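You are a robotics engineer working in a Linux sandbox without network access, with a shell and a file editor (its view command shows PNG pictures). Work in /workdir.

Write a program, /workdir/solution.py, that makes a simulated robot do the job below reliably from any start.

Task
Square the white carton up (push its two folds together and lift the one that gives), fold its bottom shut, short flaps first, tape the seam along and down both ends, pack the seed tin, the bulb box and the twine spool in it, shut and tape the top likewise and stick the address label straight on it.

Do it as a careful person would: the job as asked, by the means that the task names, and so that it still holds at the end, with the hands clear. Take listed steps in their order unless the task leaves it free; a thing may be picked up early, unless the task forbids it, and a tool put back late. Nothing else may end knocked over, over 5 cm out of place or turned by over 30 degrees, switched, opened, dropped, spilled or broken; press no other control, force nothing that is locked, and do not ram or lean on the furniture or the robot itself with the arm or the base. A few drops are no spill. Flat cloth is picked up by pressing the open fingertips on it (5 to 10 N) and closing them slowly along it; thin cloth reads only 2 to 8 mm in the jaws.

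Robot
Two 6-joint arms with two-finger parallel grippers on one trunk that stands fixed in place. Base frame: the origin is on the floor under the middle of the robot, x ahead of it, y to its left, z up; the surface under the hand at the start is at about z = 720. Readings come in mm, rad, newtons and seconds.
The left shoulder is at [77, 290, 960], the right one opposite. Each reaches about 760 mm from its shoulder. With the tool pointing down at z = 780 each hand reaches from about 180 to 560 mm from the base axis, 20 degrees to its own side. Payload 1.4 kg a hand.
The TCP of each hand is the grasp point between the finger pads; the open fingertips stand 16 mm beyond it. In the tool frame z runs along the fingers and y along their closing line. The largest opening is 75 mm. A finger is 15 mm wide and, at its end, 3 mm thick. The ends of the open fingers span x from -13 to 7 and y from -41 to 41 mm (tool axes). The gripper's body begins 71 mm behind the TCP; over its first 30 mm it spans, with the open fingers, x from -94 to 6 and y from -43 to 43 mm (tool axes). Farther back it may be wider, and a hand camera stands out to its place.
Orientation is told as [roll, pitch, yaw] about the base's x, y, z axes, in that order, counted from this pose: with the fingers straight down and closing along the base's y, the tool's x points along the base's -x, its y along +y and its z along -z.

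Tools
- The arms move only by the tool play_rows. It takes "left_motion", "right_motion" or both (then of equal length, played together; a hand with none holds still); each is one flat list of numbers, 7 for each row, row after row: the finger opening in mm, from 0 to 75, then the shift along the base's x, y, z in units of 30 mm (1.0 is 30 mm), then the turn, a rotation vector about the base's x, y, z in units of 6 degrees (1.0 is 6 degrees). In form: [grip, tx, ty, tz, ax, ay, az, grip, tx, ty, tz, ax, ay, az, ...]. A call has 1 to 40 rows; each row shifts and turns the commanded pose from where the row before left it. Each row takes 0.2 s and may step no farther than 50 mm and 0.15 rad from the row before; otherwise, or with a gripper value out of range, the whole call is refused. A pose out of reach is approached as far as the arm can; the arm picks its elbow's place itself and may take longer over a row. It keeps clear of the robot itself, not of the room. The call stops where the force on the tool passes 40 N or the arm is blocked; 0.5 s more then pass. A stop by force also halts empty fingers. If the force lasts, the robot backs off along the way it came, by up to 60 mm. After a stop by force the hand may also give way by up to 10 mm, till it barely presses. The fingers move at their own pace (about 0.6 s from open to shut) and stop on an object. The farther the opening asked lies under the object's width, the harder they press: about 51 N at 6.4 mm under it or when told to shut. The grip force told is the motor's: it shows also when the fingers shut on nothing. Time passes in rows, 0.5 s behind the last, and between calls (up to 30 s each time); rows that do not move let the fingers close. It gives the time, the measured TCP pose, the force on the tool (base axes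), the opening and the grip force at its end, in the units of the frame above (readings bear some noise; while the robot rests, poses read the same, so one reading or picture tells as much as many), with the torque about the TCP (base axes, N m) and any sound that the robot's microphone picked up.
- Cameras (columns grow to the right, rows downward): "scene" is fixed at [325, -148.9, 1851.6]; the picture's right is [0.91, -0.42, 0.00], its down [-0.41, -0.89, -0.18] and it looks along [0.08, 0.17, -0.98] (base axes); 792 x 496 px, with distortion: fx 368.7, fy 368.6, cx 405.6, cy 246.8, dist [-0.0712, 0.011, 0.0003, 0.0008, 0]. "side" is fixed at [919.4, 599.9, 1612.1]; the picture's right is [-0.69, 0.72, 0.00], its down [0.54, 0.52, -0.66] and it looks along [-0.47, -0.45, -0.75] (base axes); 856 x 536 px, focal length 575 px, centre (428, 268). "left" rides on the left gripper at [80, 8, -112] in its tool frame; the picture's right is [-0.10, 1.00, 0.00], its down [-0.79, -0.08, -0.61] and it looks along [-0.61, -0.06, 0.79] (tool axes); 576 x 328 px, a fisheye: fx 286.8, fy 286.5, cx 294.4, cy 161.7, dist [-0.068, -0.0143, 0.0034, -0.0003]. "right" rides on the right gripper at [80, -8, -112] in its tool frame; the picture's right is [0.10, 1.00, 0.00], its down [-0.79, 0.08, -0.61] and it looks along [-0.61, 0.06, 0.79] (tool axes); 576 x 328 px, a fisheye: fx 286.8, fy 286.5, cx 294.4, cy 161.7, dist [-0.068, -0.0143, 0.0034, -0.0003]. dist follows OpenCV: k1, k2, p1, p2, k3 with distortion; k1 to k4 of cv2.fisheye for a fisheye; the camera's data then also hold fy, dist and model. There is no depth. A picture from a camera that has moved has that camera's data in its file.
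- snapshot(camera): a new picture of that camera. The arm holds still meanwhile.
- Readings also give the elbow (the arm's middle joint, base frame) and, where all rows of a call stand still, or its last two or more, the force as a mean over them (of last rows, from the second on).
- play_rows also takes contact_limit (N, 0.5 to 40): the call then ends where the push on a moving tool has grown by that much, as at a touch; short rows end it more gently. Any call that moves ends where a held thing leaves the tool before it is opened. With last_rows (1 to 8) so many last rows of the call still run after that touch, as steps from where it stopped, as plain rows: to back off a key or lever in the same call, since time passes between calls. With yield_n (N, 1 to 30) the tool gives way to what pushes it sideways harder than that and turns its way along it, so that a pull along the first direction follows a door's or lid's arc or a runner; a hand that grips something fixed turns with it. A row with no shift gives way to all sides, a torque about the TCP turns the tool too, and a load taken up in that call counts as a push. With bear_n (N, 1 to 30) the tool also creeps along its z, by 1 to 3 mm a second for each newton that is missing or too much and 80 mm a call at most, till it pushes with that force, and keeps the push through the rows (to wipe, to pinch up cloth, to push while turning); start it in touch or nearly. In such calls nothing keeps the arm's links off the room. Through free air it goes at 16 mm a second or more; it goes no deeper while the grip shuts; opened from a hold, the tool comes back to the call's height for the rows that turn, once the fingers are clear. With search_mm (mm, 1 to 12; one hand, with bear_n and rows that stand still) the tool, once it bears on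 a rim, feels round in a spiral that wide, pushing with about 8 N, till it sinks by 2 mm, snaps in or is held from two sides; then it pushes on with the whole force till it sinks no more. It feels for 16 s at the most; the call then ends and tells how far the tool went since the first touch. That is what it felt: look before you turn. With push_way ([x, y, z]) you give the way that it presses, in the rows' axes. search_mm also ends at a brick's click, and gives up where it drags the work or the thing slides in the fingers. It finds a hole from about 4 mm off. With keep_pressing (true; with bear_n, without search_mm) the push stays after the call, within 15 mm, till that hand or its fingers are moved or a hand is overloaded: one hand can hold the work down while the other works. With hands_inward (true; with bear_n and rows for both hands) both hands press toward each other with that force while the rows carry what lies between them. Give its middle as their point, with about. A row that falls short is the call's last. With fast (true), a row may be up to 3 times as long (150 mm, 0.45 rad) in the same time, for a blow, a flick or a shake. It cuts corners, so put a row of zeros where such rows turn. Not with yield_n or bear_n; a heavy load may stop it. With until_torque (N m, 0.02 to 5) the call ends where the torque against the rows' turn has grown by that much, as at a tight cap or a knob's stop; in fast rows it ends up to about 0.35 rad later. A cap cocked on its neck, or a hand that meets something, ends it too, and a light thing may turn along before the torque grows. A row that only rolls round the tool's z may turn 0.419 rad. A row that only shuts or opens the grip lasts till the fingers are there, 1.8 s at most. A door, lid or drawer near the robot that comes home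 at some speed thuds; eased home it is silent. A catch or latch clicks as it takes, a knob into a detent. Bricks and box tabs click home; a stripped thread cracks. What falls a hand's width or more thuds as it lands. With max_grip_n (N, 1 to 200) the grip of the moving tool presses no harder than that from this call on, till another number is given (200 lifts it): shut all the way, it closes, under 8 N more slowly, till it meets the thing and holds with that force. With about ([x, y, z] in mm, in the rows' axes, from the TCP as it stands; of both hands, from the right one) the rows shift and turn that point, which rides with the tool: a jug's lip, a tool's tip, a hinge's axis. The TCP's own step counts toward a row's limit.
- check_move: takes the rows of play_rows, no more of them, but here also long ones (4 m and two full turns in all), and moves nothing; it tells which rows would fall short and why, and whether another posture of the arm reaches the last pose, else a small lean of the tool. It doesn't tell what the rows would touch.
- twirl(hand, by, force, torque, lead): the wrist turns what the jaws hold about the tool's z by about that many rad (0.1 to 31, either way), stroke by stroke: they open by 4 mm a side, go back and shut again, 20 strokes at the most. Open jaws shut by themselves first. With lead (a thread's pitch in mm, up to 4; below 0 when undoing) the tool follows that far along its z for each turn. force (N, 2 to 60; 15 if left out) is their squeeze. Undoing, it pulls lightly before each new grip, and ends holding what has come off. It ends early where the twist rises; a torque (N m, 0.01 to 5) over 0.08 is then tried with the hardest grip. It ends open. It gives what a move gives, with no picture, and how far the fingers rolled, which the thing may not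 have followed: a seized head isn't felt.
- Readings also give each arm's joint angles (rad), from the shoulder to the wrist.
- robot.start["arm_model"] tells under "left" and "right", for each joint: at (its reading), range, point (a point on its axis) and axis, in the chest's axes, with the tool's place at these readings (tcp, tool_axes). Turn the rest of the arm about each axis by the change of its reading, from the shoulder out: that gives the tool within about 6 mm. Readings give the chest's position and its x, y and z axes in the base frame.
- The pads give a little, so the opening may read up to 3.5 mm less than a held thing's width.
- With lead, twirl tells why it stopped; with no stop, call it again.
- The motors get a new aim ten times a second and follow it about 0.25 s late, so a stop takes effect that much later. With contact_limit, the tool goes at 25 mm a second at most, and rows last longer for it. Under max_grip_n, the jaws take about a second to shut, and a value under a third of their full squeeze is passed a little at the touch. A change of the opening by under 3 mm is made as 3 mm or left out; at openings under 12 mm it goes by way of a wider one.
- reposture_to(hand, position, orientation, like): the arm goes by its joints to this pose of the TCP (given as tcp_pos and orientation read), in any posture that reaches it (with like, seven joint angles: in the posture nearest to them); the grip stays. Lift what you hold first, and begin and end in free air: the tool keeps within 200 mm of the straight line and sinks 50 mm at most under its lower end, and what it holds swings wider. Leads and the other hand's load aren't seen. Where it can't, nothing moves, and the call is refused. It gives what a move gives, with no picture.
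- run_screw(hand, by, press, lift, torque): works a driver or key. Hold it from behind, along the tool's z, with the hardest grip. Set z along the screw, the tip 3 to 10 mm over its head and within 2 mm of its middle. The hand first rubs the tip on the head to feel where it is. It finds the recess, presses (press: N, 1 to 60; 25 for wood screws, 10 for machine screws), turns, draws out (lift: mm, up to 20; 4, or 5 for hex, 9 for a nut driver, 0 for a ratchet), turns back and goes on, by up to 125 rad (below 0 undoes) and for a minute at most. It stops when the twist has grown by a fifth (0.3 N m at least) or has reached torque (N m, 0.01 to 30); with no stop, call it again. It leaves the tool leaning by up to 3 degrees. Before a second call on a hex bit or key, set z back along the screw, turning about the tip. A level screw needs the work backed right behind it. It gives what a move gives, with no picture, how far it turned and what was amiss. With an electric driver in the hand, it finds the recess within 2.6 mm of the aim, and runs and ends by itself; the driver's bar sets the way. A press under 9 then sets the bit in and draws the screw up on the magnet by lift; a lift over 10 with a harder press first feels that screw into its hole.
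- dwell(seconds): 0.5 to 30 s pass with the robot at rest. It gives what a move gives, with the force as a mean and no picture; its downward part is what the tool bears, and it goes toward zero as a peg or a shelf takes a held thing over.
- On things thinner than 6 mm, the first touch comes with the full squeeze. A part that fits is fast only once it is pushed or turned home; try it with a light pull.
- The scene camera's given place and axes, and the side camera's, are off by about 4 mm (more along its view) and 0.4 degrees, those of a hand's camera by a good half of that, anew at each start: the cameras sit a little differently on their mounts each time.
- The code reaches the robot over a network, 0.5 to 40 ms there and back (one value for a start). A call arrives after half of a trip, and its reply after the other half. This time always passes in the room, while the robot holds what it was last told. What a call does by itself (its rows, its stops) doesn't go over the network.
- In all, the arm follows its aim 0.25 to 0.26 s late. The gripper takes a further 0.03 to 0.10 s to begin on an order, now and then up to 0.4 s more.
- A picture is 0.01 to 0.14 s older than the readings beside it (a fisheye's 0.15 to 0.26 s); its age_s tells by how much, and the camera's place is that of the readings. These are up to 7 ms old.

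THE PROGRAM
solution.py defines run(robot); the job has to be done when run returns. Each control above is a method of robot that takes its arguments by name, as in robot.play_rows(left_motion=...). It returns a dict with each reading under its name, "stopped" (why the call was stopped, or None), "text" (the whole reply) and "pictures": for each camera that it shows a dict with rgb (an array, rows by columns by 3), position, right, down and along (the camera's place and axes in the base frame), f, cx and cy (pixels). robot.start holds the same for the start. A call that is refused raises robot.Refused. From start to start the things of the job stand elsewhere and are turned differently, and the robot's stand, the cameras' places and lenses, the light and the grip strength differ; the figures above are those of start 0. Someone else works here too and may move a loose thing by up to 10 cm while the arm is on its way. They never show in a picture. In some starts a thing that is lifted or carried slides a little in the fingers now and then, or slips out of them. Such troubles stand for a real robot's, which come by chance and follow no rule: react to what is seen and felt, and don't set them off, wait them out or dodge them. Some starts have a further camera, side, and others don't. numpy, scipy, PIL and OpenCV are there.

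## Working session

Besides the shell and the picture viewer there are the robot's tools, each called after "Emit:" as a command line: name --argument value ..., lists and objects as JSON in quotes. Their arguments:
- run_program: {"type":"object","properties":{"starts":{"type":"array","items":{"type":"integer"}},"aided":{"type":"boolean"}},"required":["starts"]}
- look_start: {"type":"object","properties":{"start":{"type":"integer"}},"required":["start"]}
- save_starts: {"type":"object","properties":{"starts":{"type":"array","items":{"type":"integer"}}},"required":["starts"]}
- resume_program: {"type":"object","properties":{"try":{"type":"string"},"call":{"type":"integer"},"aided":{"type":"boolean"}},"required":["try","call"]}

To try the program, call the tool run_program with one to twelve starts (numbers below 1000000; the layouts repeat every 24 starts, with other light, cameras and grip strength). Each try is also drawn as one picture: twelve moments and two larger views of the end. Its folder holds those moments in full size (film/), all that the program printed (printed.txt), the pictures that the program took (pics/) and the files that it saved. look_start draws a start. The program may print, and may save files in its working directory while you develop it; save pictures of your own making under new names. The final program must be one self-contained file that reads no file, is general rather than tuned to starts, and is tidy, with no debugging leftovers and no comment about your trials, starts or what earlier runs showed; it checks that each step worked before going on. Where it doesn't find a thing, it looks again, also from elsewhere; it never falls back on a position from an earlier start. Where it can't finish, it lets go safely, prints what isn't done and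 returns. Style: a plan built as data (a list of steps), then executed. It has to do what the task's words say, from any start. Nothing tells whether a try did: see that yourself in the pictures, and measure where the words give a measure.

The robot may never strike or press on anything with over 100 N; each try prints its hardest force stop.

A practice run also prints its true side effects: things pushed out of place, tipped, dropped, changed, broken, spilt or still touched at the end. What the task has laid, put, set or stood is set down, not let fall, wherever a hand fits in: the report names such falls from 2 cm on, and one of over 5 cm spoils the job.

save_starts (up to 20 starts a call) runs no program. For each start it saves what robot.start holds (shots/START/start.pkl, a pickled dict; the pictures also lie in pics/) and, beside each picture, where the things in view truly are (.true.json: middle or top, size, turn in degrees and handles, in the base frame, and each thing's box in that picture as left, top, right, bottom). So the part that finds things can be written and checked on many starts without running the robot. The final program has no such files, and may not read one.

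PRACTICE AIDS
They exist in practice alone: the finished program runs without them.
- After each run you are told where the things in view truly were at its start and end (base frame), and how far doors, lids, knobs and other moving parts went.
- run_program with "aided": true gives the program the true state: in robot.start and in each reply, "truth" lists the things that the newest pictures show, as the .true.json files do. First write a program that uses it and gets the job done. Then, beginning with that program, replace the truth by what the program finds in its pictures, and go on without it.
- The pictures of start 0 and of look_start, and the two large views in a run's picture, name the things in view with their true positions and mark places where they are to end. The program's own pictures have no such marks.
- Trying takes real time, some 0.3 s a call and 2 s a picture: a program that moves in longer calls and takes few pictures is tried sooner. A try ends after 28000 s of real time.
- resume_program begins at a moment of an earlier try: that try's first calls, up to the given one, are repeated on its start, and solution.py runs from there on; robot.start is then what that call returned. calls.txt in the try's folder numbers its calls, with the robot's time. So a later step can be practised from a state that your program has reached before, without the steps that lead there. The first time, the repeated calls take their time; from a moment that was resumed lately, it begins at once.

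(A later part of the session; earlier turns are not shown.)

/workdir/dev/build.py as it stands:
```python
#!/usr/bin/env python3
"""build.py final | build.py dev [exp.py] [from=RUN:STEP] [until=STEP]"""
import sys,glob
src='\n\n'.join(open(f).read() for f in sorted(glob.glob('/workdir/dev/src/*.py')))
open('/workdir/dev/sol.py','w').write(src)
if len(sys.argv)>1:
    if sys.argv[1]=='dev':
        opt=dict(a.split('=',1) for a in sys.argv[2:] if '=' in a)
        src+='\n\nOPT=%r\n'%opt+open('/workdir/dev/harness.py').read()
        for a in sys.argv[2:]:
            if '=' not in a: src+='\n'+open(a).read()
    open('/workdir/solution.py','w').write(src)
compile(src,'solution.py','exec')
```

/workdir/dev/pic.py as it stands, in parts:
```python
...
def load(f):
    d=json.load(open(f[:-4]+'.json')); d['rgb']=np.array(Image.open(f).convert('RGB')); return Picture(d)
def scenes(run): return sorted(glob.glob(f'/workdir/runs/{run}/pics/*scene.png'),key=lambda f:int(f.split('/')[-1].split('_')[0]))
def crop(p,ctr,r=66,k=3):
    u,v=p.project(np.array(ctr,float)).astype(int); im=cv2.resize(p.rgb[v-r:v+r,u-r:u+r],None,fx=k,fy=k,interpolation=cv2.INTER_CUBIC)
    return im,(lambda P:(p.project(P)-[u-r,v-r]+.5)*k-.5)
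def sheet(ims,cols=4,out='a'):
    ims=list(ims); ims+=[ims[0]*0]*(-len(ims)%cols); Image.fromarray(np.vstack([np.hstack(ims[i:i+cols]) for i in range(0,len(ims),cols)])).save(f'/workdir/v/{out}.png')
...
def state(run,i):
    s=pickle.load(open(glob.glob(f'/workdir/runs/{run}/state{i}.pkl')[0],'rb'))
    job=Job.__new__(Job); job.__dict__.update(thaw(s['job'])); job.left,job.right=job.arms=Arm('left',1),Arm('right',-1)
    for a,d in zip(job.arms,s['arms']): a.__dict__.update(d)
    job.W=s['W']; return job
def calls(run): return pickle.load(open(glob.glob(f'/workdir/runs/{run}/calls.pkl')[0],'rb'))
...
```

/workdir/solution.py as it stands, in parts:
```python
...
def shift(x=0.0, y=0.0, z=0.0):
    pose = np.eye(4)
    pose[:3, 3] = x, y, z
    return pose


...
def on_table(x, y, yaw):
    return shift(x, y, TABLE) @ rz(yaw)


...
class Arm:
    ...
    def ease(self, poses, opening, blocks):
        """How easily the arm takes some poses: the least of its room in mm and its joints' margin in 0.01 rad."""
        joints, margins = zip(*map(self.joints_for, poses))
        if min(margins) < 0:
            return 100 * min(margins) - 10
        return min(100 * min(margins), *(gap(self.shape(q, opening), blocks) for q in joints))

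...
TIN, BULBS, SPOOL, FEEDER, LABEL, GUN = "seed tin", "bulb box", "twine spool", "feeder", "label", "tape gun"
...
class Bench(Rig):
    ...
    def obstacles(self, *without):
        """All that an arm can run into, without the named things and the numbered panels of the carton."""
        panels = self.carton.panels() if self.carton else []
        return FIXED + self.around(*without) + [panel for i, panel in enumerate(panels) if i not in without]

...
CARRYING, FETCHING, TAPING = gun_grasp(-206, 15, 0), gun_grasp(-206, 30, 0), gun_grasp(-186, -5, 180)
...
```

Emit:
resume_program --try "094_start25" --call 563 --aided true

```text
start 25: the program ran to its end; ended at 1712 s after 124 calls; force stops 0; side effects: none; picture: runs/102_start25/film.png
truly, at the start (base frame, mm): white carton middle [498.0, 91.0, 722.0], turned -101.0 degrees; seed tin middle [368.0, -335.0, 734.0], turned -170.0 degrees; white carton inside top [454.0, 100.0, 798.0], turned -101.0 degrees; bulb box middle [335.0, -456.0, 740.0], turned -159.0 degrees; twine spool middle [312.0, 447.0, 740.0], turned -155.0 degrees; address label middle [505.0, -320.0, 795.0], turned -90.0 degrees; red tape gun middle [464.0, 304.0, 749.0], turned 10.0 degrees; label feeder middle [531.0, -320.0, 757.0], turned -90.0 degrees; white carton left bottom flap middle [420.0, 137.0, 728.0], turned to 0.0 degrees (shut 90.0, open 0.0)
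truly, at the end (base frame, mm): white carton middle [559.0, -39.0, 772.0], turned -132.0 degrees; address label middle [520.0, -8.0, 825.0], turned -43.0 degrees; red tape gun middle [471.0, 304.0, 749.0], turned 10.0 degrees
truly, parts that move: white carton left bottom flap turns from 90 (shut) to 0 (open) degrees: 0 at the start, 0 to 0 on the way, 0 at the end; white carton front top flap turns from 90 (shut) to 0 (open) degrees: 90.3 at the start, 90.2 to 90.3 on the way, 90.2 at the end; white carton right top flap turns from 90 (shut) to 0 (open) degrees: 90 at the start, 89.9 to 90 on the way, 89.9 at the end; white carton right wall turns from 90 (shut) to 0 (open) degrees: 89.6 at the start, 89.6 to 89.6 on the way, 89.6 at the end; white carton back top flap turns from 90 (shut) to 0 (open) degrees: 90.3 at the start, 90.2 to 90.3 on the way, 90.2 at the end; white carton left top flap turns from 90 (shut) to 0 (open) degrees: 90 at the start, 89.9 to 90 on the way, 89.9 at the end; white carton front bottom flap turns from 90 (shut) to 0 (open) degrees: 90 at the start, 90 to 90 on the way, 90 at the end; white carton back wall turns from 90 (shut) to 0 (open) degrees: 90.4 at the start, 90.4 to 90.4 on the way, 90.4 at the end
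Trying to tape the top: slipped.
```

```bash
cd /workdir/dev && grep -n "153[01]\.[0-9] s" ../runs/101_start25/calls.txt; head -3 ../runs/101_start25/calls.txt; tail -12 ../runs/102_start25/log.txt | cut -c1-160
```

```text
601:601 1530.2 s play_rows
602:602 1530.9 s reposture_to
603:603 1531.7 s reposture_to
604:604 1531.7 s snapshot
605:605 1531.8 s snapshot
1 1.2 s reposture_to
2 2.4 s reposture_to
3 2.4 s snapshot
[594 1615s] taped 1.0
[594 1615s] taped 1.0
[598 1624s] == step 24 put the tape gun back
[600 1624s] see [528. 477.] -44 | red tape gun [526. 475. 749.] y-44.0
[615 1652s] see [474. 305.] 10 | red tape gun [473. 302. 749.] y10.0
[616 1653s] == step 25 stick the label on
[617 1653s] carton [498.   9.] 45.6 c 95 [90 90 90 90] [25] | 
[618 1653s] see [ 501. -324.] -1 | address label [ 503. -323.  795.] y-90.0
[627 1674s] print None address label [516. -18. 892.] y-45.0 t52
[642 1709s] carton [501.  12.] 46.7 c 94 [90 90 90 90] [28] | 
[642 1709s] print -1 address label [520. -11. 825.] y-43.0
[643 1712s] == end 26
```

Emit:
resume_program --try "101_start25" --call 601 --aided true

```text
start 25: the program ran to its end; ended at 1700 s after 179 calls; force stops 0; side effects: gc gun on the floor; picture: runs/103_start25/film.png
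truly, at the start (base frame, mm): white carton middle [498.0, 91.0, 722.0], turned -101.0 degrees; seed tin middle [368.0, -335.0, 734.0], turned -170.0 degrees; white carton inside top [454.0, 100.0, 798.0], turned -101.0 degrees; bulb box middle [335.0, -456.0, 740.0], turned -159.0 degrees; twine spool middle [312.0, 447.0, 740.0], turned -155.0 degrees; address label middle [505.0, -320.0, 795.0], turned -90.0 degrees; red tape gun middle [464.0, 304.0, 749.0], turned 10.0 degrees; label feeder middle [531.0, -320.0, 757.0], turned -90.0 degrees; white carton left bottom flap middle [420.0, 137.0, 728.0], turned to 0.0 degrees (shut 90.0, open 0.0)
truly, at the end (base frame, mm): white carton middle [555.0, -42.0, 772.0], turned -133.0 degrees; address label middle [505.0, -320.0, 795.0], turned -90.0 degrees
truly, parts that move: white carton left bottom flap turns from 90 (shut) to 0 (open) degrees: 0 at the start, 0 to 0 on the way, 0 at the end; white carton front top flap turns from 90 (shut) to 0 (open) degrees: 90.3 at the start, 90.3 to 90.3 on the way, 90.3 at the end; white carton right top flap turns from 90 (shut) to 0 (open) degrees: 90 at the start, 89.9 to 90 on the way, 89.9 at the end; white carton right wall turns from 90 (shut) to 0 (open) degrees: 89.6 at the start, 89.6 to 89.6 on the way, 89.6 at the end; white carton back top flap turns from 90 (shut) to 0 (open) degrees: 90.3 at the start, 90.2 to 90.3 on the way, 90.2 at the end; white carton left top flap turns from 90 (shut) to 0 (open) degrees: 90 at the start, 89.9 to 90 on the way, 89.9 at the end; white carton front bottom flap turns from 90 (shut) to 0 (open) degrees: 90 at the start, 90 to 90 on the way, 90 at the end; white carton back wall turns from 90 (shut) to 0 (open)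 degrees: 90.4 at the start, 90.4 to 90.4 on the way, 90.4 at the end
Trying to tape the top: slipped.
Trying to tape the top: the tape gun is not to be seen.
Trying to tape the top: the tape gun is not to be seen.
Trying to tape the top: the tape gun is not to be seen.
Trying to tape the top: the tape gun is not to be seen.
Trying to tape the top: the tape gun is not to be seen.
EXC 23 gave up
```

```bash
cd /workdir/dev && grep -E "see |TROUBLE|==|EXC|print" ../runs/103_start25/log.txt | cut -c1-160; python3 build.py final; awk 'length>120' ../solution.py | wc -l; wc -l ../solution.py
```

```text
[519 1336s] == step 23 tape the top
[522 1537s] TROUBLE slipped ['tape_x:2249']
[555 1570s] TROUBLE the tape gun is not to be seen ['tape_x:2250', 'tape:1900', 'ready_gun:1458', 'see:1204', 'search:1180']
[588 1600s] TROUBLE the tape gun is not to be seen ['tape_x:2250', 'tape:1900', 'ready_gun:1458', 'see:1204', 'search:1180']
[621 1630s] TROUBLE the tape gun is not to be seen ['tape_x:2250', 'tape:1900', 'ready_gun:1458', 'see:1204', 'search:1180']
[654 1659s] TROUBLE the tape gun is not to be seen ['tape_x:2250', 'tape:1900', 'ready_gun:1458', 'see:1204', 'search:1180']
[687 1689s] TROUBLE the tape gun is not to be seen ['tape_x:2250', 'tape:1900', 'ready_gun:1458', 'see:1204', 'search:1180']
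[696 1700s] EXC Failed('gave up') []
0
2101 ../solution.py
```

```bash
cd /workdir/dev && head -8 ../runs/103_start25/log.txt | cut -c1-200; head -12 ../runs/103_start25/trace.txt | cut -c1-200; for r in 101 103; do sed -n '563,566p;598,603p' ../runs/${r}_start25/calls.txt | tr '\n' ';'; echo; done; ls ../runs/103_start25/pics | head -40 | tr '\n' ' '; cat > d33.py <<'E'
from pic import *
fs=scenes('103_start25'); ims=[]
for f in fs[:8]:
    im=crop(load(f),(500,330,750),95,1.3)[0]; cv2.putText(im,f[-13:-10],(2,12),0,.42,(255,255,0)); ims.append(im)
sheet(ims,4)
E
python3 d33.py
```

```text
[519 1336s] == step 23 tape the top
[522 1537s] TROUBLE slipped ['tape_x:2249']
[555 1570s] TROUBLE the tape gun is not to be seen ['tape_x:2250', 'tape:1900', 'ready_gun:1458', 'see:1204', 'search:1180']
[588 1600s] TROUBLE the tape gun is not to be seen ['tape_x:2250', 'tape:1900', 'ready_gun:1458', 'see:1204', 'search:1180']
[621 1630s] TROUBLE the tape gun is not to be seen ['tape_x:2250', 'tape:1900', 'ready_gun:1458', 'see:1204', 'search:1180']
[654 1659s] TROUBLE the tape gun is not to be seen ['tape_x:2250', 'tape:1900', 'ready_gun:1458', 'see:1204', 'search:1180']
[687 1689s] TROUBLE the tape gun is not to be seen ['tape_x:2250', 'tape:1900', 'ready_gun:1458', 'see:1204', 'search:1180']
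[696 1700s] EXC Failed('gave up') []
525 1539s recover 8 l [ 435.  -76. 1131.] lag[ 0.  0. -0.] a0 w0
526 1540s recover 9 l [ 399.  -36. 1144.] lag[-0.  1. -2.] a0 w0
527 1542s recover 8 r [507. -73. 830.] lag[-2. -0. -2.] a1 w0
528 1544s recover 9 r [ 503. -107.  862.] lag[  5. -19.  -4.] a3 w0
529 1551s recover 13 l [224. 545. 995.] lag[-1. -1.  1.] a0 w0 r [ 207. -544. 1002.] lag[-4. -2.  1.] a1 w0
534 1554s overviews 4 l [224. 545. 995.] lag[-1. -1.  1.] a0 w0 r [ 206. -545. 1002.] lag[-2. -1.  1.] a1 w0
536 1555s overviews 4 l [ 88. 591. 996.] lag[ 1. -0.  0.] a0 w0 r [  68. -585. 1005.] lag[-3. -4. -2.] a1 w0
538 1559s overviews 4 l [319. 439. 995.] lag[-2. -1.  2.] a0 w0 r [ 308. -442. 1001.] lag[-3.  1.  1.] a1 w0
540 1560s close_views 9 l [336. 429. 928.] lag[-2. -1.  0.] a1 w75 r [ 335. -431.  926.] lag[-1.  2.  3.] a1 w75
544 1563s close_views 9 l [456. 401. 898.] lag[ 1.  1. -2.] a1 w75 r [ 455. -402.  897.] lag[ 2. -0. -1.] a1 w75
548 1566s close_views 9 l [324. 255. 928.] lag[-3.  1.  1.] a1 w75 r [ 318. -256.  926.] lag[ 3. -0.  2.] a1 w75
552 1570s close_views 9 l [471. 232. 894.] lag[-1.  2.  2.] a0 w75 r [ 470. -233.  894.] lag[-0. -0.  2.] a1 w75
563 1461.1 s play_rows;564 1462.2 s dwell;565 1462.9 s reposture_to;566 1463.6 s reposture_to;598 1523.1 s play_rows;599 1525.4 s play_rows;600 1525.4 s snapshot;601 1530.2 s play_rows;602 1530.9 s reposture_to;603 1531.7 s reposture_to;
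563 1461.1 s play_rows;564 1462.1 s dwell;565 1462.8 s reposture_to;566 1463.6 s reposture_to;598 1523.0 s play_rows;599 1525.4 s play_rows;600 1525.4 s snapshot;601 1534.5 s play_rows;602 1535.5 s dwell;603 1536.3 s reposture_to;
667_scene.json 667_scene.png 668_side.json 668_side.png 676_scene.json 676_scene.png 677_scene.json 677_scene.png 679_scene.json 679_scene.png 681_scene.json 681_scene.png 683_scene.json 683_scene.png 686_left.json 686_left.png 687_right.json 687_right.png 690_left.json 690_left.png 691_right.json 691_right.png 694_left.json 694_left.png 695_right.json 695_right.png 698_left.json 698_left.png 699_right.json 699_right.png 700_scene.json 700_scene.png 701_side.json 701_side.png 709_scene.json 709_scene.png 710_scene.json 710_scene.png 712_scene.json 712_scene.png 
```

View /workdir/v/a.png

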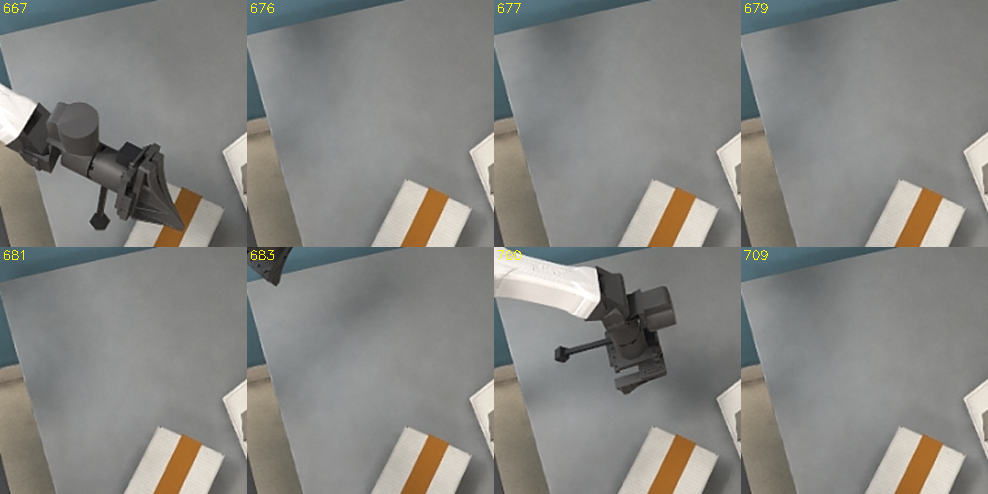

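```bash
cd /workdir/dev && python3 - <<'E'
from pic import *
for run,rng in (('103_start25',(519,523)),('101_start25',(546,558)),('102_start25',(545,575)),('094_start25',(524,564))):
    print(run,[(n,r['left_width'],r['left_grip_force'],r.get('heard','')) for n,name,k,r in calls(run) if rng[0]<=n<=rng[1] and name!='snapshot'])
E
grep hub ../runs/102_start25/log.txt; grep -h "hub" ../runs/099_start10[0-3]/log.txt | cut -c1-80 | awk 'NR%4==1'; cat ../runs/103_start25/printed.txt | head -3
```

```text
103_start25 [(520, 0.0, 42.4, ''), (521, 0.0, 42.3, ''), (522, 0.0, 42.2, '')]
101_start25 [(546, 59.7, 0.0, ''), (547, 21.8, 55.3, ''), (548, 21.8, 55.0, ''), (550, 21.8, 55.5, ''), (551, 21.8, 55.0, ''), (554, 21.8, 54.6, ''), (555, 21.8, 55.1, ''), (557, 0.0, 42.6, ''), (558, 0.0, 42.3, '')]
102_start25 [(545, 49.9, 0.1, ''), (549, 59.7, 0.0, ''), (550, 59.7, 0.0, ''), (551, 59.7, 0.0, ''), (552, 59.7, 0.1, ''), (553, 59.7, 0.1, ''), (554, 59.7, 0.0, ''), (555, 21.8, 55.1, ''), (556, 21.8, 54.7, ''), (558, 21.8, 55.5, ''), (559, 21.8, 55.5, ''), (562, 21.8, 54.2, ''), (563, 21.8, 55.3, ''), (565, 21.8, 55.0, ''), (566, 21.8, 54.5, ''), (567, 21.8, 55.1, ''), (569, 21.8, 54.6, 'rip, rip'), (570, 21.8, 55.0, ''), (571, 21.8, 54.7, ''), (572, 21.8, 55.5, ''), (573, 21.8, 55.3, 'rip'), (574, 21.8, 55.1, 'rip, rip'), (575, 21.8, 54.5, 'rip, rip, rip, rip')]
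094_start25 [(524, 60.3, 0.1, ''), (525, 60.3, 0.0, ''), (526, 60.3, 0.0, ''), (527, 21.8, 55.3, ''), (528, 21.8, 54.6, ''), (530, 21.8, 54.3, ''), (531, 21.8, 55.1, ''), (532, 21.8, 54.8, ''), (534, 21.8, 54.8, ''), (535, 21.8, 54.8, ''), (536, 21.8, 54.6, 'rip'), (537, 21.8, 55.1, 'rip, rip, rip'), (538, 21.8, 54.6, ''), (539, 21.8, 55.0, ''), (540, 21.8, 55.1, 'rip'), (541, 21.8, 54.8, 'rip'), (542, 21.8, 55.4, 'rip'), (543, 21.8, 54.8, 'snap'), (544, 21.8, 54.8, ''), (545, 21.8, 55.1, ''), (546, 21.8, 55.4, ''), (548, 21.8, 54.9, ''), (549, 21.8, 54.7, 'rip, snap, rip'), (550, 21.8, 55.0, 'rip'), (551, 21.8, 55.4, ''), (552, 21.8, 55.2, ''), (553, 21.8, 55.1, 'rip'), (554, 21.8, 54.8, 'rip'), (555, 21.8, 55.3, 'rip, rip, rip, rip'), (556, 21.8, 55.6, ''), (557, 21.8, 54.9, ''), (558, 21.8, 55.6, 'snap'), (559, 21.8, 55.3, 'rip'), (560, 21.8, 55.0, 'rip'), (561, 21.8, 55.4, 'rip, snap'), (562, 21.8, 55.0, ''), (563, 0.0, 42.3, 'thud'), (564, 0.0, 42.1, '')]
[557 1519s] hub [35.8 35.5 35.  34.8 34.5 34.2 34.2] 
[560 1522s] hub [36.  35.5 35.  34.8 34.  34.  34.2] 0.0
[568 1544s] hub [36.  35.5 35.  34.8 34.  34.  34.2] 0.0
[303 699s] hub [37.2 35.8 34.5 33.8 33.  33.8 33.8] 
[579 1431s] hub [37.5 37.  36.2 35.8 35.5 35.5 35. ] 1.75
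[282 666s] hub [34.5 34.2 33.8 33.8 33.5 34.  34. ] 
[579 1443s] hub [35.5 35.8 35.8 35.8 35.8 35.5 35. ] 1.75
[280 664s] hub [35.8 36.5 37.  37.2 37.  36.8 36.2] 
[566 1417s] hub [36.5 37.  37.5 37.8 37.2 36.8 36. ] 0.5
[285 651s] hub [32.8 32.2 31.8 32.5 32.5 32.2 34. ] 
[570 1382s] hub [35.8 35.  34.5 33.5 34.  33.2 34.5] 1.75
Trying to tape the top: slipped.
Trying to tape the top: the tape gun is not to be seen.
Trying to tape the top: the tape gun is not to be seen.
```

```bash
cd /workdir/dev && python3 - <<'E'
from pic import *
j=state('094_start25',23); L=j.left; B=j.obstacles(GUN)
for x,y in ((560,310),(500,450),(620,480)):
    row=[]
    for yaw in (7,45,90,135,180,-135,-90,-45):
        P=on_table(x,y,yaw)@shift(141,-50)
        row.append((yaw,*[round(L.ease([P@shift(z=z)@g for z in (0,65)],60,B)) for g in (CARRYING,FETCHING,TAPING)]))
    print((x,y),row)
E
python3 build.py final; cp ../solution.py ../v/solution_run104.py
```

```text
(560, 310) [(7, 13, 13, -99), (45, 13, 13, -21), (90, 13, -21, 7), (135, -72, -154, -101), (180, -116, -198, -132), (-135, -52, -123, -70), (-90, 13, 13, 13), (-45, 13, 13, -25)]
(500, 450) [(7, 13, 13, -99), (45, 13, 13, -55), (90, 13, 13, 13), (135, -20, -47, -21), (180, -89, -129, -69), (-135, -80, -101, -44), (-90, 2, -21, 13), (-45, 13, 13, 13)]
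(620, 480) [(7, 13, 13, -101), (45, 13, 13, -57), (90, -89, -74, -81), (135, -197, -267, -221), (180, -250, -369, -296), (-135, -219, -331, -261), (-90, -121, -174, -138), (-45, -21, 13, 2)]
```

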